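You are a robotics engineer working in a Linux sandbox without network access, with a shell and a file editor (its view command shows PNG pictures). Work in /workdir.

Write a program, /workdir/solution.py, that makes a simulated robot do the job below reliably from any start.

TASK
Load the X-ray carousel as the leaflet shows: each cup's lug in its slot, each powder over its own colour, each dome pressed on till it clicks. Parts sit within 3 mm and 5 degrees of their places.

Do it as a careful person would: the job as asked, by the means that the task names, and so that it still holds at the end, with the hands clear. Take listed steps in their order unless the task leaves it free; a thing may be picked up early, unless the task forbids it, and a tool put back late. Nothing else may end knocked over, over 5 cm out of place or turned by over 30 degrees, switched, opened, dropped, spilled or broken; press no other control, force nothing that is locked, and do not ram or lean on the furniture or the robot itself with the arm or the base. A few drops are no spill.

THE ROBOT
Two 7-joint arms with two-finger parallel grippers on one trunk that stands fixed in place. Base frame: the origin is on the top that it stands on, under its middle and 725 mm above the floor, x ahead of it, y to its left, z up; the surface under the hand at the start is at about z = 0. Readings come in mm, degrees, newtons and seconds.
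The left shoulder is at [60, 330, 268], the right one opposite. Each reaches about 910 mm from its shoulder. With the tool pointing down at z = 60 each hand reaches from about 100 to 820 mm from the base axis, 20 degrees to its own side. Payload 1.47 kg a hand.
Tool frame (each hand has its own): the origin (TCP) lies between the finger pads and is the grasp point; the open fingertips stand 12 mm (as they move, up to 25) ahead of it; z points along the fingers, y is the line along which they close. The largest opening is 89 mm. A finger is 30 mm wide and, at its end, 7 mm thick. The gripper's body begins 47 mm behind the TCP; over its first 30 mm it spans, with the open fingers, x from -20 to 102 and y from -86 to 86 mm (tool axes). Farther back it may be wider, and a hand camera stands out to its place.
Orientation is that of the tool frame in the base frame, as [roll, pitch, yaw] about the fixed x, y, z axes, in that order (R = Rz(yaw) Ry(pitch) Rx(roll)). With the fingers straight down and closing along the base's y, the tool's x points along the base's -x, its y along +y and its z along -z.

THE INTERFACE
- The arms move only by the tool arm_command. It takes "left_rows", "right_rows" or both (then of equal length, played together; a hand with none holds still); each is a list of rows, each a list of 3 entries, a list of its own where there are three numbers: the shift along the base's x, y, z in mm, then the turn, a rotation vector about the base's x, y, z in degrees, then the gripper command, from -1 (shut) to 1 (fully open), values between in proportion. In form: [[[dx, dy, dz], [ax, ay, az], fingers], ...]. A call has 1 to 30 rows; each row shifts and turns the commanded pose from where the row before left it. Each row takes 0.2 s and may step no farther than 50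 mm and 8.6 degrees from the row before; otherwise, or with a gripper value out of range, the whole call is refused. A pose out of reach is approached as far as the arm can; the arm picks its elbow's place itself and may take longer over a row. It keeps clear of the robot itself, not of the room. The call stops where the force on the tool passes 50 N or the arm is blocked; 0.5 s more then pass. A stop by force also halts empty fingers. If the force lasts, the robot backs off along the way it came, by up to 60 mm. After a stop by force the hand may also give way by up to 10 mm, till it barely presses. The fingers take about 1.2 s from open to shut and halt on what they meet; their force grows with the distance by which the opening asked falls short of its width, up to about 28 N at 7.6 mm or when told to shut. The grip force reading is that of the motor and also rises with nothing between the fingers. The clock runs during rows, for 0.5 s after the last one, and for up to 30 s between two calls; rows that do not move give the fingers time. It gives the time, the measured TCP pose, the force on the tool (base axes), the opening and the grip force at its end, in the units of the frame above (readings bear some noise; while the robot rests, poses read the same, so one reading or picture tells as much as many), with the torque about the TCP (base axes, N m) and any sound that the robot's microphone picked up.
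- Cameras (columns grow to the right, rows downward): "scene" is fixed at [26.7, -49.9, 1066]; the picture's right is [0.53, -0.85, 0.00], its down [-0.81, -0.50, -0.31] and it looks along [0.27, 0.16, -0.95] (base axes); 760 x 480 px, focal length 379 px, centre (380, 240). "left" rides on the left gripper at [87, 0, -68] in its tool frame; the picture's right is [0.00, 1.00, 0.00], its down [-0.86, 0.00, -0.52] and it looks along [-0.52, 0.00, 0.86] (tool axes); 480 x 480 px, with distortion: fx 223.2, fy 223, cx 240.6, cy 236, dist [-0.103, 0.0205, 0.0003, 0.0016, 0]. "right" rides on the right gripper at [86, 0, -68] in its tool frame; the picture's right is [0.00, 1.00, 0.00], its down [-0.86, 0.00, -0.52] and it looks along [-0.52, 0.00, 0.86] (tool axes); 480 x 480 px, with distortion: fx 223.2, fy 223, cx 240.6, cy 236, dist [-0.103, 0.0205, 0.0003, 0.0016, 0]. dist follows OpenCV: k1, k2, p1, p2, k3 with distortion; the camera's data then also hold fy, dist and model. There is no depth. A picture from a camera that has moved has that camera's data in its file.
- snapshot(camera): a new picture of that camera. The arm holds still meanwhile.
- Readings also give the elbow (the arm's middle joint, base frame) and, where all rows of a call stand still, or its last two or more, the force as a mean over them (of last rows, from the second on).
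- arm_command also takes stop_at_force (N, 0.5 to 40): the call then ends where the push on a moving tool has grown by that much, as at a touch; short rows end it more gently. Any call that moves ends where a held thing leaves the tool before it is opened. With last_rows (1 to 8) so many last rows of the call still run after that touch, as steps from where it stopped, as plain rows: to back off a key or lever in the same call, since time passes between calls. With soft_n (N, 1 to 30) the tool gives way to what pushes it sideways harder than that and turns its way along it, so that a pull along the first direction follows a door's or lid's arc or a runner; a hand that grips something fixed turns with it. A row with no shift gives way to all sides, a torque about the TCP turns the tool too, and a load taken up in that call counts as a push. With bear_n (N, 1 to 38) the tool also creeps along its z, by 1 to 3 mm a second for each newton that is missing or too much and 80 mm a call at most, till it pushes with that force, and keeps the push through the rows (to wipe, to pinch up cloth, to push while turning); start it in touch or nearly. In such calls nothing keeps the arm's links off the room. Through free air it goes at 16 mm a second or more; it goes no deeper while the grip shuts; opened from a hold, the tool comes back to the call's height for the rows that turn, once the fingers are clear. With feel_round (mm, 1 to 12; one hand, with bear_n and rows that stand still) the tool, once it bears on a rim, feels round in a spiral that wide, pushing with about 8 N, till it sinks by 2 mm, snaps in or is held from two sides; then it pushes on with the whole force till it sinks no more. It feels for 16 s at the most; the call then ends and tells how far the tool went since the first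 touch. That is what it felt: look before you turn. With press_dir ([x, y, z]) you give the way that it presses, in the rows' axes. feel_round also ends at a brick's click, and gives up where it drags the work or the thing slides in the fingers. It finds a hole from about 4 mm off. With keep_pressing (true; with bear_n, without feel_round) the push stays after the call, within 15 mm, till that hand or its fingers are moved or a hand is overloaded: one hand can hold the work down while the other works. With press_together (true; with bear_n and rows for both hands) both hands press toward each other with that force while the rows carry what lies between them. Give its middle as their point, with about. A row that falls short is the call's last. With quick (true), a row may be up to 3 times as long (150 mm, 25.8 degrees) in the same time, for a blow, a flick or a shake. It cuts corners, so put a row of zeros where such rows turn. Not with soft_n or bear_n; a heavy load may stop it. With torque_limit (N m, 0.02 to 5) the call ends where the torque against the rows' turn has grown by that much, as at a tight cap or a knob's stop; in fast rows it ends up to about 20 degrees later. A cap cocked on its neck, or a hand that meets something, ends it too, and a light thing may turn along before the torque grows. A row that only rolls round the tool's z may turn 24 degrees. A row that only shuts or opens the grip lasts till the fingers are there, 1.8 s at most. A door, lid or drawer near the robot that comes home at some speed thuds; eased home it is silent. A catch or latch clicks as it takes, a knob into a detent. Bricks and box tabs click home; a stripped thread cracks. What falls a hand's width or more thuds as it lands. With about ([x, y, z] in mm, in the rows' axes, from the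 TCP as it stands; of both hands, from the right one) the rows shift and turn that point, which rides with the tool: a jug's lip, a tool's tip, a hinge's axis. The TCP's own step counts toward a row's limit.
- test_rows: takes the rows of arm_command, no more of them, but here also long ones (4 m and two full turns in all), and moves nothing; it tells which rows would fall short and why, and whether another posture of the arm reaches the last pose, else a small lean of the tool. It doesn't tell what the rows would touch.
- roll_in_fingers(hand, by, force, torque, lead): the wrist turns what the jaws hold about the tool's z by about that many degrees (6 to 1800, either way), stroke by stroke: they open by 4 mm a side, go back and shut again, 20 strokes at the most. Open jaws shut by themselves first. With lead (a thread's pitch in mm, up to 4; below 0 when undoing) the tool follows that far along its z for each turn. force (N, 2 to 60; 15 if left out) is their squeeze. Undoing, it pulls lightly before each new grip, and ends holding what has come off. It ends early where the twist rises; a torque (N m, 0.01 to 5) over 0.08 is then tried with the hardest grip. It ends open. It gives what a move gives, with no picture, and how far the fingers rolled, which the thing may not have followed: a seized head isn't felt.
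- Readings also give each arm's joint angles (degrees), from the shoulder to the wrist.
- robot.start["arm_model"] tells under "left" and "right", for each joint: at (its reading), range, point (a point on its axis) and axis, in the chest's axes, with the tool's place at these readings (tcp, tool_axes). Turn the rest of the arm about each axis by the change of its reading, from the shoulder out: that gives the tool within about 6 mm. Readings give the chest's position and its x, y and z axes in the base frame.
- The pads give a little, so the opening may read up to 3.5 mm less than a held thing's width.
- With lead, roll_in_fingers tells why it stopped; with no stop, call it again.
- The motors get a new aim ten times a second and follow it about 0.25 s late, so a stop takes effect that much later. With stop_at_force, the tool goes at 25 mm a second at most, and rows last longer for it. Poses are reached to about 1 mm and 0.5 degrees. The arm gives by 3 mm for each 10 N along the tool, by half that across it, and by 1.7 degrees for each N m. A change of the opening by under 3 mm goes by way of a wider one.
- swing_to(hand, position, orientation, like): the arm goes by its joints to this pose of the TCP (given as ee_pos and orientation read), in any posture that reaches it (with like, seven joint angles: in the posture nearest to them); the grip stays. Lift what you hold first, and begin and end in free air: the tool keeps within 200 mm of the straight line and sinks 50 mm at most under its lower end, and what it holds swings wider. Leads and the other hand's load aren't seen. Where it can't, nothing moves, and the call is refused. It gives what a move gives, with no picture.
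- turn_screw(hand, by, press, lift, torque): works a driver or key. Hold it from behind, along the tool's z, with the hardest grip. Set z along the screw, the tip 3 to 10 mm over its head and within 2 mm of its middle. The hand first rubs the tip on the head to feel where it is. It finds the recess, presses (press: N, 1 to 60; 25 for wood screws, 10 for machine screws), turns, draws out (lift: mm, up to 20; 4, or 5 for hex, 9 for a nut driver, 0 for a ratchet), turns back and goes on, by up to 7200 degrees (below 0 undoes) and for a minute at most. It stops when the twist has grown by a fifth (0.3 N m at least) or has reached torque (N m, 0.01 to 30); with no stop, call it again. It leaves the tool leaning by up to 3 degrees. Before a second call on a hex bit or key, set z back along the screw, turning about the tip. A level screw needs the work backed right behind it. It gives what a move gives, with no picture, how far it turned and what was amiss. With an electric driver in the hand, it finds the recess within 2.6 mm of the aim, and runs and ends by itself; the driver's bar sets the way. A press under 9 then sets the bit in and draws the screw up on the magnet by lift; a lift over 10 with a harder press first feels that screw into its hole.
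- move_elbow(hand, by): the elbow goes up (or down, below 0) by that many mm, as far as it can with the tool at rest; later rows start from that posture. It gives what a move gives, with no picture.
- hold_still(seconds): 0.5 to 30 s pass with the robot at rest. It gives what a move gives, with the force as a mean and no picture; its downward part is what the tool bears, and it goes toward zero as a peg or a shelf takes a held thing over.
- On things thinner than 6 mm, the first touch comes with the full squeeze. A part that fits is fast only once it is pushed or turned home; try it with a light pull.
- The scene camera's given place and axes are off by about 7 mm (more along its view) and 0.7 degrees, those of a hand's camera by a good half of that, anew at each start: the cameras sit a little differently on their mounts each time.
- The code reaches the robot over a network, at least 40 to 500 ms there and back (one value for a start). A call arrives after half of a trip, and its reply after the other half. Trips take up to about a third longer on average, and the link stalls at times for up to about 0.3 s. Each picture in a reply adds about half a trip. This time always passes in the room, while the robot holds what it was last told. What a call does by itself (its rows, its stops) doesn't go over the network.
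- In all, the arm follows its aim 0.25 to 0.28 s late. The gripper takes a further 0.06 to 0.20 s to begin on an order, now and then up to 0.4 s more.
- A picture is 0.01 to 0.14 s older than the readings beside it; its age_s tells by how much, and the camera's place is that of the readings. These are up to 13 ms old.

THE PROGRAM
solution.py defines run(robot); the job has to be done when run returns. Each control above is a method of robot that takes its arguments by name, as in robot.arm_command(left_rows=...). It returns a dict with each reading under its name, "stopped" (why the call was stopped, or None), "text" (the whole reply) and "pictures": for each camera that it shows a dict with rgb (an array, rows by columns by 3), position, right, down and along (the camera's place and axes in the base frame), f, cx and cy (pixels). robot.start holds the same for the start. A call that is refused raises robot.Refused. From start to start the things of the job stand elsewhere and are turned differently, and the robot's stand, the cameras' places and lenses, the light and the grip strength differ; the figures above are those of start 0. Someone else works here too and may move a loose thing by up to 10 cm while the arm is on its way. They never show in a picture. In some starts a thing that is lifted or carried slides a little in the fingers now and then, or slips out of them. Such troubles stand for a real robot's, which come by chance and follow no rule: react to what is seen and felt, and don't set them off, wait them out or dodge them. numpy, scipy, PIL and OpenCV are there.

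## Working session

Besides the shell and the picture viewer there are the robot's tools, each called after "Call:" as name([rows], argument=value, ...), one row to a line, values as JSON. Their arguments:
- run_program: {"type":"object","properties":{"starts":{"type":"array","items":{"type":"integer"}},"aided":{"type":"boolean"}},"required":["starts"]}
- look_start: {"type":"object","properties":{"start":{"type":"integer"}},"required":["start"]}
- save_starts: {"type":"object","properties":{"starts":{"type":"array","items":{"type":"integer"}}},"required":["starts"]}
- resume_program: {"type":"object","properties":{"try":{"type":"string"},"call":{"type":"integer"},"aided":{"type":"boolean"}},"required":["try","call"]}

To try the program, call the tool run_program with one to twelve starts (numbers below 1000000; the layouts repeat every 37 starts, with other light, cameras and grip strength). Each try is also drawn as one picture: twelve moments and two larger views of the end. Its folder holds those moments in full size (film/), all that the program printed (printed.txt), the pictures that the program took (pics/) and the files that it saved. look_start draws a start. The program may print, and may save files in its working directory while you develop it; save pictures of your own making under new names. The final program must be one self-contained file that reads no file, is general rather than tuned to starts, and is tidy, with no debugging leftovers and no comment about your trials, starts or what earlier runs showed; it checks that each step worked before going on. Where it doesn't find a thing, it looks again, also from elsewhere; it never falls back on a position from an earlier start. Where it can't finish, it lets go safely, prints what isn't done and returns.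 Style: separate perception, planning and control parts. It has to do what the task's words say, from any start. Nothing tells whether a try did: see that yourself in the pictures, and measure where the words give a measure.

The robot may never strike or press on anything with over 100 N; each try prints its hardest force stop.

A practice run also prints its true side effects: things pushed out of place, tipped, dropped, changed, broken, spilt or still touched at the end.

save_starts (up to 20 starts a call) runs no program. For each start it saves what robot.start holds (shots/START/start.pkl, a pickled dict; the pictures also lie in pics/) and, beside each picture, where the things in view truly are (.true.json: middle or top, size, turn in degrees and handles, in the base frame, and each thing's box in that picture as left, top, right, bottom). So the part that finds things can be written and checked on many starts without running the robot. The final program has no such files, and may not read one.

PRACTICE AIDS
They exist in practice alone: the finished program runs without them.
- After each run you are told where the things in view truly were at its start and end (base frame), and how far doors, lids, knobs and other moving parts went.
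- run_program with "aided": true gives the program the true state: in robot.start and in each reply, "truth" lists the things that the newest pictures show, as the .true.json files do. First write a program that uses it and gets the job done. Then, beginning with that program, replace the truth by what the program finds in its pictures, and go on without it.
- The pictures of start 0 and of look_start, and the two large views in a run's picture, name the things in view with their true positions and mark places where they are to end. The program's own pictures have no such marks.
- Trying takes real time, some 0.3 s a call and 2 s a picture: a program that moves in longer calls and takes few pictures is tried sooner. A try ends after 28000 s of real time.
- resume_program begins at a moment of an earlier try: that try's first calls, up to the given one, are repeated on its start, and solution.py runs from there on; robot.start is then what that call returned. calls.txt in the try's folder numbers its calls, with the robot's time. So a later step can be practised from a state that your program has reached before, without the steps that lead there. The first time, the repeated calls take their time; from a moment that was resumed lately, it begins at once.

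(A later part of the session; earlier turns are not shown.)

```bash
cd /workdir && cat src/5_*.py src/6_*.py
```

```text
# ======================================================================================
# Planning
# ======================================================================================

HOVER = 80.0            # how far the hand stands back from a part to look at it
PATH_MARGIN = 8.0
MAX_SWIVEL = 155.0      # of the hand camera, from pointing away from the shoulder
MAX_LUG_ANGLE = 60.0    # between a held cup's lug and the hand camera, which has to see it
MAX_SEATING_LEAN = 24.0
RELAY_COST = 120.0      # of setting a part down on the way, in rows of travel


def tool_pose(position, yaw, lean=0.0):
    """The tool with its fingers down, its camera toward yaw, and its body leaning to the camera's side."""
    return upright(position, yaw) @ frame(turn=[180, 0, 0]) @ frame(turn=np.multiply.outer(lean, [0, -1, 0]))


def backed_off(tools, distance):
    return tools @ frame([0, 0, -distance])


def line(start, goal, step):
    """Tool poses, one a row and at most step apart, on the straight way to the goal."""
    count = int(max(length(origin(goal) - origin(start)) / step, length(turn_between(start, goal)) / 6)) + 1
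    return between(start, goal, np.linspace(0, 1, count + 1)[1:])


def to_polar(hand, tools):
    """Tool poses as radius, azimuth and height about the shoulder, the camera's swivel, and the lean."""
    offset = origin(tools) - SHOULDER[hand]
    azimuth = heading(offset)
    return np.stack([length(offset[..., :2]), azimuth, origin(tools)[..., 2],
                     wrap(heading(tools[..., :3, 1]) + 90 - azimuth),
                     -np.degrees(np.arcsin(tools[..., 2, 0]))], -1)


def from_polar(hand, polar):
    radius, azimuth, z, swivel, lean = np.moveaxis(polar, -1, 0)
    position = SHOULDER[hand] * [1, 1, 0] + radius[..., None] * direction(azimuth) + z[..., None] * UP
    return tool_pose(position, azimuth + swivel, lean)


def row_count(start, end):
    """How many rows it takes at an easy pace from one polar pose to another."""
    radius, azimuth, z, swivel, lean = np.moveaxis(end - start, -1, 0)
    arc = np.maximum(start[..., 0], end[..., 0]) * np.radians(azimuth)
    return np.hypot(np.sqrt(radius ** 2 + arc ** 2 + z ** 2) / 36, np.hypot(azimuth + swivel, lean) / 8)


def opening_for(shape):
    return 2 * shape.radius + 14


def carry_height(shape):
    """The least height of a carried part's foot that clears the carousel as it is then loaded."""
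    return max(shape.seat + shape.height, KNOB_TOP) + 10


def hand_spheres(gap, shape=None, grip=None):
    """The gripper, and the part that it holds, as rows of centre and radius in the tool's frame."""
    tip, half = fingertip(gap), gap / 2
    finger = np.array([[x, half + 3.5, tip - 3.5, 3.5] for x in (-11.5, -4, 4, 11.5)]
                      + [[x, half + 5, tip - 19, 7] for x in (-8, 8)]
                      + [[0, half + 10, tip - 42, 15], [0, half + 22, tip - 65, 17],
                         [0, half + 28, tip - 85, 17], [0, 28, -90, 42]])
    body = [[0, 0, -130, 52], [0, 0, -190, 52], [0, 0, -255, 55],
            [92, 0, -78, 22], [62, 0, -105, 14], [-60, 0, -115, 16]]
    load = np.c_[apply(grip, circle(shape.radius - 4, 7, 45.0)), np.full(8, 7)] if shape else np.empty((0, 4))
    return np.vstack([finger, finger * [1, -1, 1, 1], body, load])


def rod_distance(points, start, end):
    along = np.clip((points - start) @ (end - start) / length(end - start) ** 2, 0, 1)
    return length(points - start - along[..., None] * (end - start))


def solid_distance(excess):
    """Distance to a box or post from how far a point lies beyond its faces; below zero inside."""
    return length(np.maximum(excess, 0)) + np.minimum(excess.max(-1), 0)


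class Space:
    """The room that one hand has to move in."""

    def __init__(self, world, arms, hand, spheres, without=None):
        self.hand, self.spheres, self.leaflet = hand, spheres, world.leaflet
        self.posts = np.array([[*place[:2], radius, top] for place, radius, top in standing_things(world, without)])
        self.fences = room_fences(world)
        other = arms[OTHER[hand]]
        wrist, palm, camera = apply(other.tool, np.array([[0, 0, -WRIST_BACK], [0, 0, -40], [92, 0, -78]]))
        self.rods = [(*MAST, 25), (SHOULDER[OTHER[hand]], other.elbow, 95), (other.elbow, wrist, 90),
                     (wrist, palm, 85), (palm, camera, 35)]

    def slack(self, tools, floor=0.0):
        """For each tool pose, the distance to each obstacle and to each limit of the arm."""
        centres = apply(tools, self.spheres[:, :3])
        z = centres[..., 2:]
        beside = length(centres[..., None, :2] - self.posts[:, :2]) - self.posts[:, 2]
        across, back, _ = np.moveaxis((centres - origin(self.leaflet)) @ self.leaflet[:3, :3], -1, 0)
        _, depth, height = leaflet_point(0, LEAFLET_LENGTH)
        sheet = np.stack([np.abs(across) - LEAFLET_HALF_WIDTH, np.maximum(
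            z[..., 0] - height, (z[..., 0] * depth - back * height) / LEAFLET_LENGTH)], -1)
        plate = np.maximum(MAST_PLATE[0] - centres, centres - MAST_PLATE[1])
        walls = [np.maximum((limits - centres @ normals.T).min(-1), z[..., 0] - top)
                 for normals, limits, top in self.fences]
        distances = np.concatenate([
            z - floor, solid_distance(np.stack([beside, z - self.posts[:, 3]], -1)),
            np.stack([solid_distance(sheet) - 14, solid_distance(plate) - 4, *walls,
                      *(rod_distance(centres, start, end) - radius for start, end, radius in self.rods)], -1)], -1)
        return np.concatenate([(distances - self.spheres[:, 3:]).min(-2), reach_slack(self.hand, tools)], -1)

    def clearance(self, tools, floor=0.0):
        return self.slack(tools, floor).min(-1)

    def over_things(self, polar):
        """Whether a part carried at these polar poses hangs over something."""
        places = SHOULDER[self.hand] + polar[..., :1] * direction(polar[..., 1])
        return np.any([np.hypot(places[..., 0] - x, places[..., 1] - y) < radius + CUP.radius + 8
                       for x, y, radius, _ in self.posts], 0)


def standing_things(world, without):
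    """Place, radius and height of all round things, but for one part or station."""
    yield MAST[0], MAST_FOOT_RADIUS + 3, MAST_FOOT_TOP
    for shoulder in SHOULDER.values():
        yield shoulder, FLANGE_RADIUS + 3, FLANGE_TOP + 3
        yield shoulder, 58, 340
    for part in world.parts:
        if part is not without and part.error < 10 and part.score > 0.35:
            yield origin(part.pose), part.shape.radius, origin(part.pose)[2] + part.shape.height
            if part.lug_seen:
                yield apply(part.pose, np.array([[LUG_END - 4, 0, 0]]))[0], 5, origin(part.pose)[2] + LUG_TOP
    if world.carousel is not None:
        yield origin(world.carousel), PLATE_RADIUS, PLATE_TOP
        yield origin(world.carousel), KNOB_RADIUS, KNOB_TOP
        for colour in STATIONS:
            if colour != without:
                centre = origin(world.seat(colour, CUP))
                yield centre, RING_OUTER, RING_TOP
                yield centre, CUP.radius, world.stack_top(colour)


def room_fences(world):
    """Normals, limits and heights of fences inside which no wall or furnishing can be.

    The bench runs about along the leaflet. Walls can only lie beyond the leaflet, the robot and the
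    parts; low things such as boxes may stand nearer, along the back.
    """
    def fence(angles, supports, top):
        normals = direction(yaw_of(world.leaflet) + np.array(angles, float))
        return normals, np.max([point @ normals.T + room for points, room in supports for point in points], 0), top

    def corners(half_width, back):
        return apply(world.leaflet, lattice([-half_width, half_width], [back], [0]))

    walls = [(corners(LEAFLET_HALF_WIDTH, 190), 10), (corners(680, -200), 0),
             (SHOULDER.values(), 220), (world.places, 160)]
    boxes = [(corners(LEAFLET_HALF_WIDTH, 50), 0), (corners(680, -200), 0), (world.places, 60)]
    return [fence([-20, 0, 20, 70, 80, 90, 100, 110, 160, 180, 200], walls, 2000),
            fence([70, 80, 90, 100, 110], boxes, 68)]


def reach_slack(hand, tools):
    """How far the arm is from being too stretched, too folded, too near its column or too twisted at these poses."""
    knuckles = apply(tools, lattice([0], [-40, 40], [-60])) - SHOULDER[hand]
    axis = tools[..., :3, 2]
    wrist = origin(tools) - WRIST_BACK * axis - SHOULDER[hand]
    outward = unit(wrist * [1, 1, 0])
    joint = wrist - WRIST_OFFSET * unit(outward - axis * (outward * axis).sum(-1, keepdims=True))
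    swivels = wrap(heading(tools[..., :3, 1]) + 90 - heading(wrist)), to_polar(hand, tools)[..., 3]
    return np.stack([ARM_LENGTH - 14 - length(joint), length(wrist[..., :2]) - 196,
                     length(knuckles[..., :2]).min(-1) - 132, np.maximum(MAX_SWIVEL - np.abs(swivels).max(0), -1)], -1)


def plan_path(space, posture, goal, rng, laden=False):
    """Tool poses, one a row, on a free way to the goal; None where none is found.

    The way is sought over random poses in between, and its legs are checked only when they are wanted.
    A laden hand goes round other things, rather than over them, where the way is not much longer.
    """
    def leg(first, second, density=1.0):
        count = int(density * costs[first, second]) + 1
        return from_polar(space.hand, np.linspace(nodes[first], nodes[second], count + 1)[1:])

    ends = to_polar(space.hand, np.array([posture.tool, goal]))
    if abs(ends[0, 3]) > MAX_SWIVEL:
        twist = posture.joints[6] * np.sign(SHOULDER[space.hand][1])
        ends[0, 3] = twist + wrap(ends[0, 3] - twist)
    needed = np.minimum(space.slack(from_polar(space.hand, ends), CLUTTER_TOP).min(0) - 1, PATH_MARGIN)
    vias = ends[0] + (ends[1] - ends[0]) * (rng.uniform(-0.2, 1.2, (500, 1)) + rng.normal(0, 0.25, (500, 5))).clip(0, 1)
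    scatter = rng.normal(0, [130, 20, 110, 30, 4], (500, 5)) * rng.uniform(0, 1, (500, 1))
    vias += np.where([0, 0, 1, 0, 0], np.abs(scatter) * rng.integers(0, 2, (500, 1)), scatter)
    around = np.vstack([to_polar(space.hand, frame(circle(80, 0, 30.0)) @ end) for end in (posture.tool, goal)])
    around[:, 3] = np.repeat(ends[:, 3], 12) + wrap(around[:, 3] - np.repeat(ends[:, 3], 12))
    vias = np.vstack([around, vias])
    nodes = np.vstack([ends, vias[space.clearance(from_polar(space.hand, vias), CLUTTER_TOP) > PATH_MARGIN][:150]])
    costs = row_count(nodes[:, None], nodes[None]) + 0.01
    graph, checked = costs + 1 + 0.05 * np.maximum(nodes[:, 2] - ends[:, 2].max(), 0), set()
    if laden:
        graph += 3 * costs * space.over_things(np.linspace(nodes[:, None], nodes[None], 25)[1::2]).mean(0)
    for _ in range(900):
        _, previous = dijkstra(graph, indices=0, return_predecessors=True)
        if previous[1] < 0:
            break
        route = [1]
        while route[0] != 0:
            route.insert(0, previous[route[0]])
        legs = list(zip(route, route[1:]))
        for pair in set(legs) - checked:
            checked.add(pair)
            if (space.slack(leg(*pair, density=2.5), CLUTTER_TOP) < needed).any():
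                graph[pair] = 0
        if all(graph[pair] for pair in legs):
            return np.concatenate([leg(*pair) for pair in legs])
    return None


# ---- Choosing grasps, places and viewpoints -----------------------------------------------

class Grasp(NamedTuple):
    """A way to pick up a part. Without a station, the part has to be set down somewhere handier."""
    cost: float
    hand: str
    part: Part
    tool: np.ndarray
    station: str


def pose_cost(space, tools):
    """What speaks against working at these poses, counted in rows of travel; infinite if they are blocked."""
    room = reach_slack(space.hand, tools).min(-1)
    reached = room > 1
    room[reached] = np.min([space.clearance(backed_off(tools[reached], share * HOVER), floor=-99)
                            for share in (0, 0.3, 0.6, 1)], 0)
    radius, _, _, swivel, lean = to_polar(space.hand, tools).T
    cost = 2 * np.maximum(10 - room, 0) + np.maximum(radius - 520, 0) / 12 + (swivel / 70) ** 2 + 1.5 * np.abs(lean)
    return np.where(room > 1, cost, np.inf)


def grip_poses(shape, yaws, leans):
    """Tool poses, in a part's frame, that take it by its wall. A leaning tool grips near its tips' low corner."""
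    off_centre = np.clip(leans / 2, -7, 7)
    lowest = np.where((np.abs(leans) <= MAX_SEATING_LEAN) | (shape is CUP), shape.free, DOME.free)
    height = lowest + (FINGER_HALF_WIDTH - np.abs(off_centre)) * np.abs(np.sin(np.radians(leans)))
    to_tcp = np.stack(np.broadcast_arrays(-off_centre, 0, -fingertip(2 * shape.radius)), -1)
    return tool_pose(np.multiply.outer(height, UP), yaws, leans) @ frame(to_tcp)


def hand_grasps(world, arms, hand, shape, parts):
    """The grasps by which one hand can lift these parts, each with every station that it can then serve."""
    yaws, leans = lattice(np.arange(-180, 180, 10), np.arange(-36, 37, 6)).T
    holds, spheres = grip_poses(shape, yaws, leans), hand_spheres(opening_for(shape))
    lug_angles = np.abs(yaws) * (shape is CUP)
    seatable = (np.abs(leans) <= MAX_SEATING_LEAN) & (lug_angles <= MAX_LUG_ANGLE)
    same_grip = np.eye(seatable.sum()) if shape is CUP else leans[seatable, None] == leans[seatable]
    seatings = {}
    for station in world.stations_for(shape):
        seats = world.seat(station, shape) @ holds[seatable]
        cost = pose_cost(Space(world, arms, hand, spheres, station), seats) + (lug_angles[seatable] / 18) ** 2
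        seatings[station] = to_polar(hand, seats), np.where(same_grip, cost, np.inf)
    for part in parts:
        tools = part.pose @ holds
        polar = to_polar(hand, tools)
        picking = pose_cost(Space(world, arms, hand, spheres, part), tools) \
            + row_count(to_polar(hand, arms[hand].tool), polar)
        yield from (Grasp(cost + RELAY_COST, hand, part, tool, "") for cost, tool in zip(picking, tools))
        for station in world.stations_for(shape, part.colour) if part.standing else ():
            seats, seating = seatings[station]
            costs = picking[seatable] + (seating + row_count(polar[seatable, None], seats)).min(1)
            yield from (Grasp(cost, hand, part, tool, station) for cost, tool in zip(costs, tools[seatable]))


def plan_grasps(world, arms, hands, shape, parts):
    """The possible grasps of these parts, the best first.

    A part that lies on something goes before all others. Doubtful parts, and any hand but the first, cost extra.
    """
    def rank(grasp):
        return grasp.cost + 30 * (grasp.hand != hands[0]) + 150 * max(0.45 - grasp.part.score, 0) \
            + 70 * grasp.part.failures[grasp.hand] + 2 * RELAY_COST * grasp.part.standing

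    grasps = [grasp for hand in hands for grasp in hand_grasps(world, left_alone(world, arms, hand), hand, shape, parts)]
    return sorted((grasp for grasp in grasps if np.isfinite(grasp.cost)), key=rank)


def left_alone(world, arms, hand):
    """Both arms' postures as they will be when the other one is parked."""
    other = OTHER[hand]
    tool = next(iter(plan_parking(world, arms, other)), arms[other].tool)
    return {hand: arms[hand], other: arms[other]._replace(tool=tool, elbow=SHOULDER[other] + 290 * UP)}


def cheapest_first(poses, costs):
    return [poses[index] for index in np.argsort(costs) if np.isfinite(costs[index])]


def plan_seating(world, arms, hand, station, shape, grip):
    """Tool poses that put the held part in its place, the best first."""
    turns = upright(yaw=np.zeros(1) if shape is CUP else np.arange(0, 360, 10.0))
    seats = world.seat(station, shape) @ turns @ np.linalg.inv(grip)
    space = Space(world, arms, hand, hand_spheres(opening_for(shape)), station)
    return cheapest_first(seats, pose_cost(space, seats)
                          + row_count(to_polar(hand, arms[hand].tool), to_polar(hand, seats)))


def plan_resting(world, arms, hand, shape, grip):
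    """Tool poses that stand the held part on open bench, handy for an arm that reaches the carousel."""
    def distance(point):
        return length((BENCH_CELLS - point)[:, :2])

    bench = cv2.convexHull(np.float32([*world.places, *SHOULDER.values(), origin(world.carousel)])[:, :2].copy())
    on_bench = np.array([cv2.pointPolygonTest(bench, cell[:2], False) >= 0 for cell in BENCH_CELLS])
    room = np.min([distance(origin(world.carousel)) - PLATE_RADIUS, distance(MAST[0]) - 130,
                   (origin(world.leaflet) - BENCH_CELLS) @ world.leaflet[:3, 1] - 50,
                   *(distance(origin(part.pose)) - part.shape.radius - part.error for part in world.parts)], 0)
    loader = min(HANDS, key=lambda name: length(origin(world.carousel) - SHOULDER[name]))
    costs = distance(origin(arms[hand].tool)) / 36 + distance(origin(world.carousel)) / 72 \
        + np.maximum(np.abs(distance(SHOULDER[loader]) - 430) - 170, 0) + np.maximum(75 - room, 0)
    spots = cheapest_first(BENCH_CELLS, np.where(on_bench & (room > 45), costs, np.inf))[:25]
    tools = (upright(np.reshape(spots, (-1, 1, 3)), np.arange(0, 360, 15.0)) @ np.linalg.inv(grip)).reshape(-1, 4, 4)
    space = Space(world, arms, hand, hand_spheres(opening_for(shape)))
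    return cheapest_first(tools, pose_cost(space, tools) + np.arange(len(tools)) / 60
                          + row_count(to_polar(hand, arms[hand].tool), to_polar(hand, tools)))


def free_poses(world, arms, hand, polar):
    """Those of these polar poses that are well clear of everything, and the rows to each."""
    tools = from_polar(hand, polar)
    free = Space(world, arms, hand, hand_spheres(arms[hand].gap)).clearance(tools, CLUTTER_TOP) > 2 * PATH_MARGIN
    return tools[free], row_count(to_polar(hand, arms[hand].tool), polar[free])


def plan_parking(world, arms, hand):
    """Poses in which an idle arm is out of the other's way, the best first."""
    outward = np.sign(SHOULDER[hand][1])
    tools, rows = free_poses(world, arms, hand, lattice(
        [260, 320], outward * np.arange(-60, 61, 10), [300, 360], np.arange(-120, 121, 30), [0]))
    between = (SHOULDER[OTHER[hand]] + origin(world.leaflet)) / 2
    return cheapest_first(tools, rows - length((origin(tools) - between)[:, :2]) / 8)


def foresee(view, tool, tools):
    """The views that a hand camera, now at tool, would have from other tool poses."""
    for pose in tools @ np.linalg.inv(tool) @ view.pose:
        moved = copy(view)
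        moved.pose = pose
        yield moved


def plan_search(world, arms, views, busy_hand, rng):
    """Hands and poses from which most of the doubtful bench shows, the best first."""
    weights = world.doubt * bench_prior(world, BENCH_CELLS)
    options = []
    for hand, view in views.items():
        grid = lattice([260, 400, 540], np.arange(-100, 101, 25), [170, 320], [-110, 0, 110], [0])
        tools, rows = free_poses(world, arms, hand, grid + rng.uniform(-1, 1, grid.shape) * [30, 12, 20, 25, 0])
        gains = np.array([weights @ cell_quality(seen) for seen in foresee(view, arms[hand].tool, tools)])
        worth = gains / (rows + (60 if hand == busy_hand else 100))
        options += [(value, hand, tool) for value, tool in zip(worth, tools)]
    return [option[1:] for option in sorted(options, key=lambda option: -option[0])]


def plan_inspection(world, arms, hand, view, centre, side, height):
    """Poses from which the hand camera, swivelled to one side or none, sees all round a point; the best first."""
    swivel = 115 * side
    outward = direction(heading(centre - SHOULDER[hand]) + swivel)
    wished = to_polar(hand, tool_pose(centre + 30 * outward + height * UP, 0))
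    wished[3] = swivel
    polar = wished + lattice([-160, -120, -80, -40, 0, 40, 80], [-8, 0, 8], [0, 40], np.arange(-60, 61, 20), [0])
    tools, _ = free_poses(world, arms, hand, polar)
    around = centre + circle(RING_CIRCLE + 15, RING_TOP)
    shown = np.array([seen.shows(around).mean() for seen in foresee(view, arms[hand].tool, tools)])
    return cheapest_first(tools, row_count(wished, to_polar(hand, tools)) + 40 * np.maximum(0.8 - shown, 0))
```

```bash
cd /workdir && cat src/7_*.py src/8_*.py
```

```text
# ======================================================================================
# Control
# ======================================================================================

PRESS_FORCES = (8, 16, 26, 34)


class Arms:
    """The arms' last readings, and the moves that they make."""

    def __init__(self, robot):
        self.robot, self.reading = robot, robot.start
        self.aims = {hand: self[hand].tool for hand in HANDS}       # the poses from which rows count
        self.openings = dict.fromkeys(HANDS, FULL_GAP)
        self.clicked = False

    def __getitem__(self, hand):
        position, angles, elbow, joints, gap = (np.array(self.reading[f"{hand}_{name}"], float) for name in (
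            "ee_pos", "orientation", "elbow", "joint angles", "finger_gap"))
        turn = Rotation.from_euler("xyz", angles, degrees=True).as_rotvec(degrees=True)
        return Posture(frame(position, turn), elbow, joints, float(gap))

    def take_reading(self, hand, reading, aim=None):
        """Keep a reply. The joints have some play, so an aim that was about reached is trusted over it."""
        self.reading = reading
        self.clicked |= any(sound in str(reading.get("heard")) for sound in ("snap", "click"))
        tool = self[hand].tool
        reached = aim is not None and not reading["stopped"] and length(origin(tool) - origin(aim)) < 4
        self.aims[hand] = between(aim, tool, 0.25) if reached else tool

    def rows(self, hand, poses):
        fingers = 2 * self.openings[hand] / FULL_GAP - 1
        return [[(origin(end) - origin(start)).tolist(), turn_between(start, end).tolist(), fingers]
                for start, end in zip([self.aims[hand], *poses], poses)]

    def can_follow(self, hand, poses):
        some = poses[::-(len(poses) // 30 + 1)][::-1]
        try:
            return "fall short" not in self.robot.test_rows(**{f"{hand}_rows": self.rows(hand, some)})["text"]
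        except self.robot.Refused:
            return False

    def play(self, hand, poses, **manner):
        """Go through the poses; gives the reason if the arm stops short, else None."""
        for first in range(0, len(poses), 30):
            some = poses[first:first + 30]
            reply = self.robot.arm_command(**{f"{hand}_rows": self.rows(hand, some)}, **manner)
            self.take_reading(hand, reply, None if "bear_n" in manner else some[-1])
            if reply["stopped"]:
                return reply["stopped"].split(";")[0]
        return None

    def follow(self, hand, poses, **manner):
        """Go through the poses, and make sure of having arrived."""
        def miss():
            return length(origin(self[hand].tool) - origin(goal))

        goal = poses[-1]
        stopped = self.play(hand, [*line(self.aims[hand], poses[0], 40), *poses[1:], goal, goal], **manner)
        if not stopped and 4 < miss() < 15:
            stopped = self.play(hand, [*line(self.aims[hand], goal, 5), goal], **manner)
        if stopped or miss() > 4:
            raise Setback(stopped or f"the {hand} hand fell short")

    def go_straight(self, hand, goal, step, **manner):
        self.follow(hand, line(self.aims[hand], goal, step), **manner)

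    def set_opening(self, hand, opening):
        if opening != self.openings[hand]:
            self.openings[hand] = opening
            self.play(hand, [self.aims[hand]] * 2)

    def holds_something(self, hand):
        return self.openings[hand] == 0 and self[hand].gap > 3

    def holds(self, hand, shape):
        return self.openings[hand] == 0 and abs(self[hand].gap - 2 * shape.radius) < 3

    def height_over(self, hand, goal):
        return (origin(self[hand].tool) - origin(goal))[2]

    def touch_down(self, hand, goal, slow):
        """Lower the held part until it bears, slowly from this far over the goal on; gives its height then."""
        entry = raised(goal, slow)
        self.play(hand, [*line(self.aims[hand], entry, 5), *line(entry, raised(goal, -3), 1.3)], stop_at_force=3)
        return self.height_over(hand, goal)

    def bear_down(self, hand, force, rows, **manner):
        self.play(hand, [self.aims[hand]] * rows, bear_n=force, press_dir=[0, 0, -1], **manner)

    def press_home(self, hand):
        """Press ever harder on the held part until it has clicked; tells whether it has."""
        for force in PRESS_FORCES:
            if not self.clicked and self.holds_something(hand):
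                self.bear_down(hand, force, 5)
        return self.clicked

    def raise_elbow(self, hand):
        """Bring back an elbow that has strayed to the side; the tool stays where it is."""
        posture = self[hand]
        wrist = origin(backed_off(posture.tool, WRIST_BACK)) - SHOULDER[hand]
        if abs(direction(heading(wrist) + 90) @ (posture.elbow - SHOULDER[hand])) > 50:
            with suppress(self.robot.Refused):
                self.take_reading(hand, self.robot.move_elbow(hand=hand, by=300), self.aims[hand])

    def twisted(self, hand):
        return abs(self[hand].joints[2]) > 95

    def untwist(self, hand):
        """Bring the arm back to its plain posture, if it can get there. The tool has to be in open air."""
        side = np.sign(SHOULDER[hand][1])
        _, azimuth, _, swivel, _ = to_polar(hand, self[hand].tool)
        plain = [float(angle) for angle in (-side * azimuth, -15, 0, 130, 0, 60, side * swivel)]
        with suppress(self.robot.Refused):
            self.take_reading(hand, self.robot.swing_to(hand=hand, position=self.reading[f"{hand}_ee_pos"],
                                                        orientation=self.reading[f"{hand}_orientation"], like=plain))


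# ======================================================================================
# The job
# ======================================================================================

MAX_ROUNDS = 30         # of picking up, for each kind of part
MAX_SEARCHES = 14       # looks in a row that bring no part to light
SEATED = 1.5            # a part that stops within this height of its seat is home


class Job:
    """Loads the carousel part by part, checking each step and taking stock after a setback."""

    def __init__(self, robot):
        self.robot, self.world, self.arms = robot, World(), Arms(robot)
        self.cameras = Cameras(robot, self.arms, self.world)
        self.rng = np.random.default_rng(0)
        self.hand = None                    # the hand at work; the other is parked
        self.parked = set()
        self.held, self.grip = None, None   # the part in that hand, and its pose in the tool's frame
        self.lost = None                    # a part that has to be looked for where it last was

    # ---- Getting about ----

    def travel(self, goals, then=lambda goal: goal):
        """Take the hand to the first goal that has a free way and from which the arm can go on to then(goal)."""
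        hand, arms = self.hand, self.arms
        load = (self.held.shape, self.grip) if self.held else ()
        space = Space(self.world, arms, hand, hand_spheres(arms[hand].gap, *load))
        for index in spread_out(len(goals), self.rng):
            path = plan_path(space, arms[hand], goals[index], self.rng, laden=bool(load))
            if path is not None and arms.can_follow(hand, [*path, then(goals[index])]):
                self.parked.discard(hand)
                arms.follow(hand, path)
                arms.raise_elbow(hand)
                return index
        raise Setback(f"the {hand} hand has no free way")

    def lift(self):
        """Draw the hand back along its axis until it, and what it holds, is over all that stands around."""
        hand, tool = self.hand, self.arms.aims[self.hand]
        wanted = carry_height(self.held.shape) - origin(tool @ self.grip)[2] if self.held else 105 - origin(tool)[2]
        if wanted > 2:
            self.arms.go_straight(hand, from_polar(hand, to_polar(hand, backed_off(tool, wanted / -tool[2, 2]))), 20)

    def park(self):
        if self.hand not in self.parked:
            self.travel(plan_parking(self.world, self.arms, self.hand))
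            if self.arms.twisted(self.hand) and not self.held:
                self.arms.untwist(self.hand)
            self.parked.add(self.hand)

    def take_turn(self, hand):
        """Give the bench to this hand."""
        self.hand = OTHER[hand]
        self.park()
        self.hand = hand
        if self.arms.twisted(hand):
            self.park()

    # ---- Looking ----

    def look(self, camera=None):
        self.cameras.note(self.cameras.view(camera or self.hand))

    def survey(self):
        """Find the leaflet, which tells how the bench lies, and then all that shows from the start."""
        pictures = self.robot.start["pictures"]
        for _ in range(3):
            views = [self.cameras.view(camera, pictures.get(camera)) for camera in (*HANDS, "scene")]
            self.world.leaflet, pictures = find_leaflet(views), {}
            if self.world.leaflet is not None:
                for view in views:
                    hide_leaflet(view, self.world.leaflet)
                    self.cameras.note(view)
                return
        raise Setback("the leaflet is not to be seen")

    def search(self):
        """Look once more, from where most of the doubtful bench shows."""
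        views = {hand: self.cameras.blank_view(hand) for hand in HANDS}
        options = plan_search(self.world, self.arms, views, self.hand, self.rng)
        if options:
            self.take_turn(options[0][0])
            self.travel([tool for hand, tool in options if hand == self.hand])
            self.look()
        self.look("scene")

    def inspect(self, place):
        """Three views from different sides of the point that place() gives."""
        hand, arms = self.hand, self.arms
        arms.set_opening(hand, FULL_GAP)
        first_side = np.copysign(1, to_polar(hand, arms[hand].tool)[3])
        views = []
        for side, height in zip(first_side * np.array([1, 0, -1]), (130, 90, 110)):
            self.travel(plan_inspection(self.world, arms, hand, self.cameras.blank_view(hand), place(), side, height))
            views.append(self.cameras.view(hand))
            self.cameras.note(views[-1])
        return views

    def calibrate(self):
        """Find how the hand's camera sits, from three views of the carousel."""
        if self.hand not in self.cameras.calibrated:
            if not self.cameras.calibrate(self.hand, self.inspect(lambda: origin(self.world.carousel))):
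                self.look("scene")
                raise Setback("the views of the carousel do not agree")

    def seek_lost(self, needed=0.4):
        """Look closely for a lost part that may lie on the carousel or on another part."""
        part, world = self.lost, self.world
        centre = origin(world.carousel)
        if length((origin(part.pose) - centre)[:2]) > 220:
            centre = origin(part.pose) * [1, 1, 0]
        self.calibrate()
        part.pose, score = find_lying(self.inspect(lambda: centre), world, part, centre, 115)
        if score > needed:
            part.lug_seen, part.score, part.error = False, 0.5, 2.0
            world.parts.append(part)
        self.lost = None

    # ---- Picking up ----

    def wanted(self, shape):
        return [part for part in self.world.parts if part.shape is shape and self.world.stations_for(shape, part.colour)]

    def hover(self, part):
        """Go to stand over the part, ready for the best grasp that the hand can reach; gives that grasp."""
        grasps = plan_grasps(self.world, self.arms, [self.hand], part.shape, [part])
        return grasps[self.travel([backed_off(grasp.tool, HOVER) for grasp in grasps],
                                  lambda goal: backed_off(goal, -HOVER))]

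    def reach_for(self, hand, part):
        """Bring the hand over the part and look closely; gives the grasp to take."""
        self.take_turn(hand)
        self.calibrate()
        self.arms.openings[hand] = opening_for(part.shape)
        measured = not part.standing
        for _ in range(5):
            if part not in self.world.parts:
                raise Setback(f"a {part} is not where it was seen")
            grasp = self.hover(part)
            if measured:
                return grasp
            before = part.pose
            self.look()
            lug_wanted = part.shape is CUP and grasp.station and not part.lug_seen
            measured = part.pose is not before and part.error < 2 and not lug_wanted
        raise Setback(f"a {part} cannot be measured")

    def pick(self, grasp):
        """Grip the part, and measure how it sits in the fingers."""
        hand, part, arms = self.hand, grasp.part, self.arms
        arms.go_straight(hand, backed_off(grasp.tool, 30), 25)
        arms.go_straight(hand, grasp.tool, 5, stop_at_force=6)
        arms.set_opening(hand, 0)
        if not (arms.holds(hand, part.shape) if part.standing else 10 < arms[hand].gap < 2 * part.shape.radius + 4):
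            raise Setback(f"the {hand} hand did not get hold of the {part}")
        tool = arms[hand].tool
        grip = np.linalg.inv(tool) @ part.pose
        grip[1, 3] = 0
        if part.standing:
            arms.clicked = False
            view = self.cameras.view(hand)
            pose = measure_held(view, part, tool @ grip, unit(tool[:3, 0] * [1, 1, 0]), (-12, 12))
            if pose is None:
                raise Setback(f"what the {hand} hand holds does not look like a {part}")
            grip = np.linalg.inv(tool) @ pose
            part.lug_seen = part.shape is CUP and lug_score(view, pose) > LUG_SCORE
        self.world.parts.remove(part)
        self.held, self.grip = part, grip

    # ---- Carrying and setting down ----

    def carry(self, plan):
        """Carry the part over the best of the planned places; gives that one."""
        self.lift()
        tools = plan()
        if not tools:
            raise Setback(f"there is no room to put the {self.held} down")
        height = carry_height(self.held.shape) - origin(tools[0] @ self.grip)[2]
        return tools[self.travel([raised(tool, height) for tool in tools], lambda goal: raised(goal, -height))]

    def check_grip(self, view):
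        """Take note if the held part has slid, and mask it in the view; tells whether it still sits well."""
        tool, part = self.arms[self.hand].tool, self.held
        pose = measure_held(view, part, tool @ self.grip, -UP, (-5, 9))
        if pose is not None:
            slid = abs(origin(pose)[2] - origin(tool @ self.grip)[2]) > SEATED
            self.grip = np.linalg.inv(tool) @ (pose if slid else raised(pose, (origin(tool @ self.grip) - origin(pose))[2]))
        hide_part(view, part.shape, tool @ self.grip, 8 if pose is None else 2)
        return pose is not None and self.arms.holds(self.hand, part.shape)

    def let_go(self):
        self.arms.set_opening(self.hand, opening_for(self.held.shape) - 4)
        self.held = None
        self.lift()

    def rest(self):
        """Stand the held part on open bench."""
        def plan():
            return plan_resting(self.world, self.arms, self.hand, part.shape, self.grip)

        part = self.held
        self.carry(plan)
        view = self.cameras.view(self.hand)
        self.check_grip(view)
        self.cameras.note(view)
        self.arms.touch_down(self.hand, raised(self.carry(plan), -2), slow=12)
        pose = self.arms[self.hand].tool @ self.grip
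        part.pose, part.error = upright(origin(pose) * [1, 1, 0], yaw_of(pose)), 5.0
        self.world.parts.append(part)
        self.let_go()

    def seat(self, station):
        """Put the held part in its place at a station, and press it on if it is a dome."""
        part, world = self.held, self.world
        for attempt in range(3):
            self.carry(lambda: plan_seating(world, self.arms, self.hand, station, part.shape, self.grip))
            view, expected = self.cameras.view(self.hand), world.seat(station, part.shape)
            if not self.check_grip(view):
                raise Setback(f"the {part} no longer sits well in the fingers")
            if not self.cameras.note_carousel(view):
                if not self.cameras.note_carousel(self.cameras.view("scene")):
                    raise Setback("the carousel is not where it was")
            elif length(origin(world.seat(station, part.shape)) - origin(expected)) < 8 and self.insert(station, attempt):
                self.leave(station)
                return
        self.cameras.calibrated.discard(self.hand)
        self.lost = Part(part.shape, world.seat(station, part.shape), part.colour)
        raise Setback(f"the {part} does not go into its place")

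    def insert(self, station, attempt):
        """Lower the part into its place, a little to one side or the other if it meets the rim."""
        hand, shape, arms = self.hand, self.held.shape, self.arms
        seat = self.world.seat(station, shape)
        if shape is not CUP:
            seat = upright(origin(seat), yaw_of(arms[hand].tool @ self.grip))
        goal, entry = seat @ np.linalg.inv(self.grip), shape.depth + 3
        for aside in (0, 0.7, -0.7):
            aim = frame(aside * direction(yaw_of(goal) + 90 * attempt)) @ goal
            if aside:
                arms.go_straight(hand, raised(aim, entry), 10)
            height = arms.touch_down(hand, aim, slow=entry)
            if height < SEATED or height > entry or arms.clicked or not arms.holds(hand, shape):
                break
        else:
            if attempt == 2:
                arms.bear_down(hand, 8, 3, feel_round=3)
        if not arms.holds(hand, shape):
            raise Setback(f"the {self.held} slipped")
        height = arms.height_over(hand, goal)
        return arms.clicked or (-SEATED < height < 3 and arms.press_home(hand)) if shape is DOME else abs(height) < SEATED

    def leave(self, station):
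        """Let go of a part that is home, and see that it stays so."""
        part, world = self.held, self.world
        self.let_go()
        view = self.cameras.view(self.hand)
        world.loaded[station] += 1
        self.cameras.note(view)
        part.pose = world.seat(station, part.shape)
        if not (self.arms.clicked or shows_part(view, part)):
            world.loaded[station] -= 1
            self.lost = part
            raise Setback(f"the {part} did not stay in its place")

    # ---- The whole ----

    def recover(self):
        """After a setback: set down what is held, or look for it if it fell, and get the hand clear."""
        hand, arms, world = self.hand, self.arms, self.world
        if self.held and arms.holds_something(hand) and not arms.clicked:
            self.rest()
        elif self.held:
            self.held.pose = arms[hand].tool @ self.grip
            self.held, self.lost = None, self.held
            world.suspect(origin(self.lost.pose))
        for part in [part for part in world.parts if not part.standing]:
            world.parts.remove(part)
            self.lost = part
        if arms.openings[hand] == 0:
            arms.set_opening(hand, max(arms[hand].gap + 10, opening_for(POWDER)))
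        self.lift()
        arms.set_opening(hand, FULL_GAP)
        known = list(world.parts)
        self.look()
        if self.lost and any(part not in known and str(part) == str(self.lost) and part.score > 0.6 for part in world.parts):
            self.lost = None
        if self.lost:
            self.seek_lost()

    def load_next(self, shape):
        """Take one part of this kind to its place, or nearer to it; tells whether there was one to take."""
        world = self.world
        for count in range(1, MAX_SEARCHES):
            hands = sorted(HANDS, key=lambda hand: hand != self.hand)
            grasps = world.carousel is not None and plan_grasps(world, self.arms, hands, shape, self.wanted(shape))
            if grasps:
                break
            self.search()
            if count % 5 == 0 and world.carousel is not None and not self.wanted(shape):
                self.lost = Part(shape, world.carousel, world.stations_for(shape)[0] if shape is POWDER else "")
                self.seek_lost(needed=0.22)
        else:
            return False
        hand, part = grasps[0].hand, grasps[0].part
        part.failures[hand] += 1
        grasp = self.reach_for(hand, part)
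        self.pick(grasp)
        part.failures.clear()
        if station := world.station_capped_by(part):
            self.arms.press_home(self.hand)
            self.leave(station)
        elif grasp.station and (part.lug_seen or shape is not CUP):
            self.seat(grasp.station)
        else:
            self.rest()
        return True

    def load_all(self, shape):
        troubled = False
        for _ in range(MAX_ROUNDS):
            try:
                if troubled:
                    self.recover()
                    troubled = False
                if not self.world.stations_for(shape) or not self.load_next(shape):
                    return
            except (Setback, self.robot.Refused) as setback:
                print(f"Setback: {setback}.")
                troubled = True

    def stand_down(self):
        """Set down what is still held, right where it is if need be, and get the hand clear."""
        if self.held and self.arms.holds_something(self.hand):
            with suppress(Setback, self.robot.Refused):
                self.rest()
        with suppress(Setback, self.robot.Refused):
            if self.held:
                tool = self.arms.aims[self.hand]
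                self.arms.touch_down(self.hand, raised(tool, -origin(tool @ self.grip)[2]), slow=12)
                self.let_go()
            if self.hand:
                self.park()


def spread_out(count, rng):
    """Some of the indices below count: the first ones, and then ever fewer, by chance."""
    return np.flatnonzero(rng.random(count) * np.arange(1, count + 1) < 4)[:18]


def run(robot):
    job = Job(robot)
    try:
        job.survey()
        for shape in STACK:
            job.load_all(shape)
            if job.world.stations_for(shape):
                raise Setback(f"not every {shape.name} could be put in its place")
    except Setback as setback:
        print(f"Stopping: {setback}.")
    finally:
        job.stand_down()
    undone = [f"the {shape.name} at {station}" for station, count in job.world.loaded.items() for shape in STACK[count:]]
    print(f"Not done: {', '.join(undone)}." if undone else "The carousel is loaded.")
```

```bash
cd /workdir && cat dev/hooks.py dev/mk.sh dev/ed.py dev/st.sh dev/ins.py; ls; ls dev
```

```text
# ---------------- development hooks (not part of the final program) ----------------
import pickle as _pk, time as _tm, traceback as _tb
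np.set_printoptions(suppress=True, precision=1, linewidth=220)
_LOG = open('log.txt', 'w'); _REC = []
def _log(*a): print(*a, file=_LOG, flush=True)
class _Spy:
    def __init__(s, r): s.r = r; s.start = r.start; s.Refused = r.Refused; s.n = 0; s.last = r.start; s.truth = None
    def __getattr__(s, name):
        f = getattr(s.r, name)
        def g(**k):
            s.n += 1; r = f(**k)
            if name == 'snapshot':
                s.truth = r.get('truth'); j = s.job
                _REC.append(dict(n=s.n, cam=k['camera'], pic=r['pictures'][k['camera']], read={'truth': s.truth}, last={a: b for a, b in s.last.items() if a not in ('pictures', 'arm_model')},
                    tag=[f.name for f in _tb.extract_stack() if f.name in vars(Job)], mount=j.cameras.mounts.get(k['camera']), cal=k['camera'] in j.cameras.calibrated, grip=j.grip, held=j.held and (j.held.shape.name, j.held.colour),
                    loaded=dict(j.world.loaded), carousel=j.world.carousel, leaflet=j.world.leaflet))
                _log(f'   #{s.n} snap {len(_REC)-1} {k["camera"]}')
            elif name == 'test_rows':
                if 'every row' not in r['text']: _log(f'   #{s.n} TEST', r['text'][:330].replace('\n', ' '))
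            else:
                h = k.get('hand') or ('left' if 'left_rows' in k else 'right'); s.last = r
                _log(f'   #{s.n} t{r["t"]} {name[:5]} {h[0]} n{len(k.get(h+"_rows", []))}', {a: b for a, b in k.items() if a in ('stop_at_force', 'bear_n', 'feel_round', 'soft_n')} or '', np.array(r[h+'_ee_pos']), np.array(r[h+'_orientation']), 'F', np.array(r[h+'_force']), 'gap', r[h+'_finger_gap'],
                     'J', np.round(r[h+'_joint angles']).astype(int), ('STOP ' + r['stopped'][:90]) if r['stopped'] else '', ('HEARD ' + str(r['heard'])) if r.get('heard') else '', _held(s.job, r, h))
            return r
        return g
def _p(T): return f'{origin(T)} yaw {yaw_of(T):.1f} tilt {min(tilt_of(T),180-tilt_of(T)):.1f}'
def _g(T): return f'{np.round(origin(T),2).tolist()} pitch {np.degrees(np.arcsin(T[0,2])):.1f} spin {yaw_of(T):.1f}'
def _true(spy, T):
    if not spy.truth: return ''
    t = min([t for t in spy.truth if 'sample' in t['name'] and 'carou' not in t['name']] or spy.truth, key=lambda t: length(np.array(t['centre']) - origin(T) - [0, 0, 10]))
    c = np.array([*t['centre'][:2], t['foot_top_z'][0]]) - (4 * direction(t['yaw']) if 'cup' in t['name'] else 0)
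    return f"| TRUE {t['name']} err {origin(T)-c} yaw {t['yaw']} tilt {t['tilt']}"
def _held(j, r, h):
    if not (j.held and r.get('truth')): return ''
    T = frame(r[h+'_ee_pos']); T[:3,:3] = Rotation.from_euler('xyz', r[h+'_orientation'], degrees=True).as_matrix(); P = T @ j.grip
    mid = apply(P, np.array([[4 * (j.held.shape is CUP), 0, j.held.shape.height / 2]]))[0]
    t = min(r['truth'], key=lambda t: length(np.array(t['centre']) - mid))
    return f"HELD d{(np.array(t['centre']) - mid) @ T[:3,:3]} yaw {wrap(t['yaw'] - yaw_of(P)):.0f} tilt {t['tilt']}"
def _wrap(cls, name, pre=None, post=None):
    f = getattr(cls, name)
    def g(self, *a, **k):
        if pre: _log(name, pre(self, *a, **k))
        try: r = f(self, *a, **k)
        except Setback as e:
            if not hasattr(e, 'seen'): _log('SETBACK in', name, e); e.seen = 1
            raise
        if post: _log(' ', name, '->', post(self, r, *a, **k))
        return r
    setattr(cls, name, g)
def _parts(w): return ' '.join(f"{str(p)[0]}{p.shape.name[0] if p.colour else ''}{origin(p.pose)[:2 if p.pose[2,3]<1 else 3].round().astype(int).tolist()}e{p.error:.0f}s{p.score*10:.0f}{'L'*int(p.lug_seen)}".replace(' ', '') for p in w.parts)
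_wrap(Job, 'survey', None, lambda j, r: _p(j.world.leaflet) + _parts(j.world))
_wrap(Job, 'search', lambda j: '', lambda j, r: _parts(j.world))
_wrap(Job, 'calibrate', lambda j: j.hand, lambda j, r: f'{origin(j.cameras.mounts[j.hand])} {_p(j.world.carousel)}')
_wrap(Job, 'reach_for', lambda j, h, p: f'=========== {h} {p} {_p(p.pose)} real {_tm.time()-_T0:.0f} | {_parts(j.world)}', lambda j, g, h, p: f'{g.station or "RELAY"} cost {g.cost:.0f} {_p(p.pose)} tool {to_polar(h, g.tool)} {_true(j.robot, p.pose)}')
_wrap(Job, 'pick', None, lambda j, r, g: _g(j.grip))
_wrap(Job, 'check_grip', None, lambda j, r, v: f'{r} ' + _g(j.grip) + _true(j.robot, j.arms[j.hand].tool @ j.grip))
_wrap(Job, 'insert', lambda j, s, *a, **k: f'{s} {a} carousel {_p(j.world.carousel)}', lambda j, r, *a, **k: r)
_wrap(Arms, 'touch_down', None, lambda a, r, h, g, **k: f'off {origin(a[h].tool)-origin(g)}')
for _n in ('recover', 'rest', 'seek_lost', 'leave'): _wrap(Job, _n, lambda j, *a: j.hand)
for _n in ('seat', 'travel', 'load_next'): _wrap(Job, _n)
_fl = find_lying
def find_lying(views, world, part, centre, reach):
    P, sc = _fl(views, world, part, centre, reach)
    _REC[-1]['lying'] = (part.shape.name, part.colour, centre, reach, [(p.shape.name, p.pose, p.colour) for p in world.parts], world.carousel)
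    if P is not None: _log('LYING', len(views), part, _p(P), f'score {sc:.2f}', _true(_SPY, P))
    return P, sc
_run = run
def run(robot):
    global _T0, _SPY
    _T0 = _tm.time(); _SPY = spy = _Spy(robot); init = Job.__init__
    def hook(self, r): init(self, r); spy.job = self
    Job.__init__ = hook
    try: _run(spy)
    except Exception: _log(_tb.format_exc()); print('CRASH', _tb.format_exc()[-300:])
    finally: _pk.dump(_REC, open('shots.pkl', 'wb')); _log('END real', _tm.time() - _T0)
#!/bin/bash
cd /workdir; cat src/[1-8]_*.py > solution.py; [ "$1" = final ] || cat dev/hooks.py $1 >> solution.py; python3 -m py_compile solution.py; wc -l solution.py
def rep(f,*pairs):
    p='/workdir/src/'+f; s=open(p).read()
    for a,b in zip(pairs[::2],pairs[1::2]):
        assert a in s,(f,a[:60]); s=s.replace(a,b)
    open(p,'w').write(s)
def cut(f,start,end,new):
    p='/workdir/src/'+f; s=open(p).read(); i=s.index(start); j=s.index(end,i+1) if end else len(s)
    open(p,'w').write(s[:i]+new+s[j:])
#!/bin/bash
# st.sh prefix : setbacks per run
for r in /workdir/runs/$1_*; do echo "== $(basename $r) $(grep -o ' t[0-9]*\.' $r/log.txt | tail -1) $(tail -1 $r/printed.txt | cut -c1-100)"; grep -n SETBACK $r/log.txt | sed 's/SETBACK in //; s/stopped in row [0-9]* //' | cut -c1-110 | head -${2:-8}; grep -i "row can\|refus\|Traceback" $r/printed.txt | sort | uniq -c; done
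import re,sys,glob,numpy as np,collections
N=collections.Counter()
def arr(s): return np.array([float(x) for x in s.split()])
for f in sorted(glob.glob(f'/workdir/runs/{sys.argv[1]}_*/log.txt')):
    L=open(f).read().split('\n'); cur=None
    for i,l in enumerate(L):
        if l.startswith('reach_for'): name=re.search(r'= (\w+ [a-z ]+) \[',l).group(1)
        if 'reach_for ->' in l: lean=arr(re.search(r'tool \[([^\]]*)',l).group(1))[4]
        if l.startswith('insert'): cur=[]; i0=i
        if cur is not None and 'touch_down ->' in l:
            h=re.search(r'HELD d\[([^\]]*)\] yaw (\S+) tilt (\S+)',L[i-1]); o=arr(re.search(r'\[([^\]]*)',l).group(1))
            cur.append(f"[{o[0]} {o[1]} {o[2]}]"); held=h and f"held {arr(h.group(1))} y{h.group(2) if 'cup' in name else ''} t{h.group(3)}"
        if 'insert ->' in l:
            N[name.split()[-1],len(cur) if 'True' in l else 'F']+=1
            if (len(cur)>2 or 'False' in l) and len(sys.argv)>2: print(f.split('/')[3][9:],i0,name,f'l{lean:.0f}',*cur,held,l.split()[-1][0])
            cur=None
print(sorted(N.items(),key=str))
__pycache__
dev
m.png
m2.png
m3.png
pics
runs
shots
solution.py
src
src_v1
src_v2
start0
M3.npy
M5.npy
a.txt
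b.txt
calR.npy
cu.py
cv0.py
dr.py
drop.py
e1.py
e2.py
e3.py
e4.py
e5.py
e6.py
ed.py
g1.py
g2.py
g3.py
g4.py
g5.py
g6.py
g7.py
h1.py
h2.py
h3.py
h4.py
h5.py
hooks.py
ins.py
k1.py
k10.py
k11.py
k12.py
k2.py
k3.py
k4.py
k5.py
k6.py
k7.py
k8.py
k9.py
ld.py
mk.sh
p1.py
p2.py
sheet.py
short.py
sl.py
sol_built.py
st.sh
sv.py
t1.py
t10.py
t11.py
t12.py
t13.py
t2.py
t2b.py
t3.py
t4.py
t4b.py
t5.py
t5a.py
t6.py
t7.py
t8.py
t9.py
tr.py
v.sh
x.py
xlib.py
```

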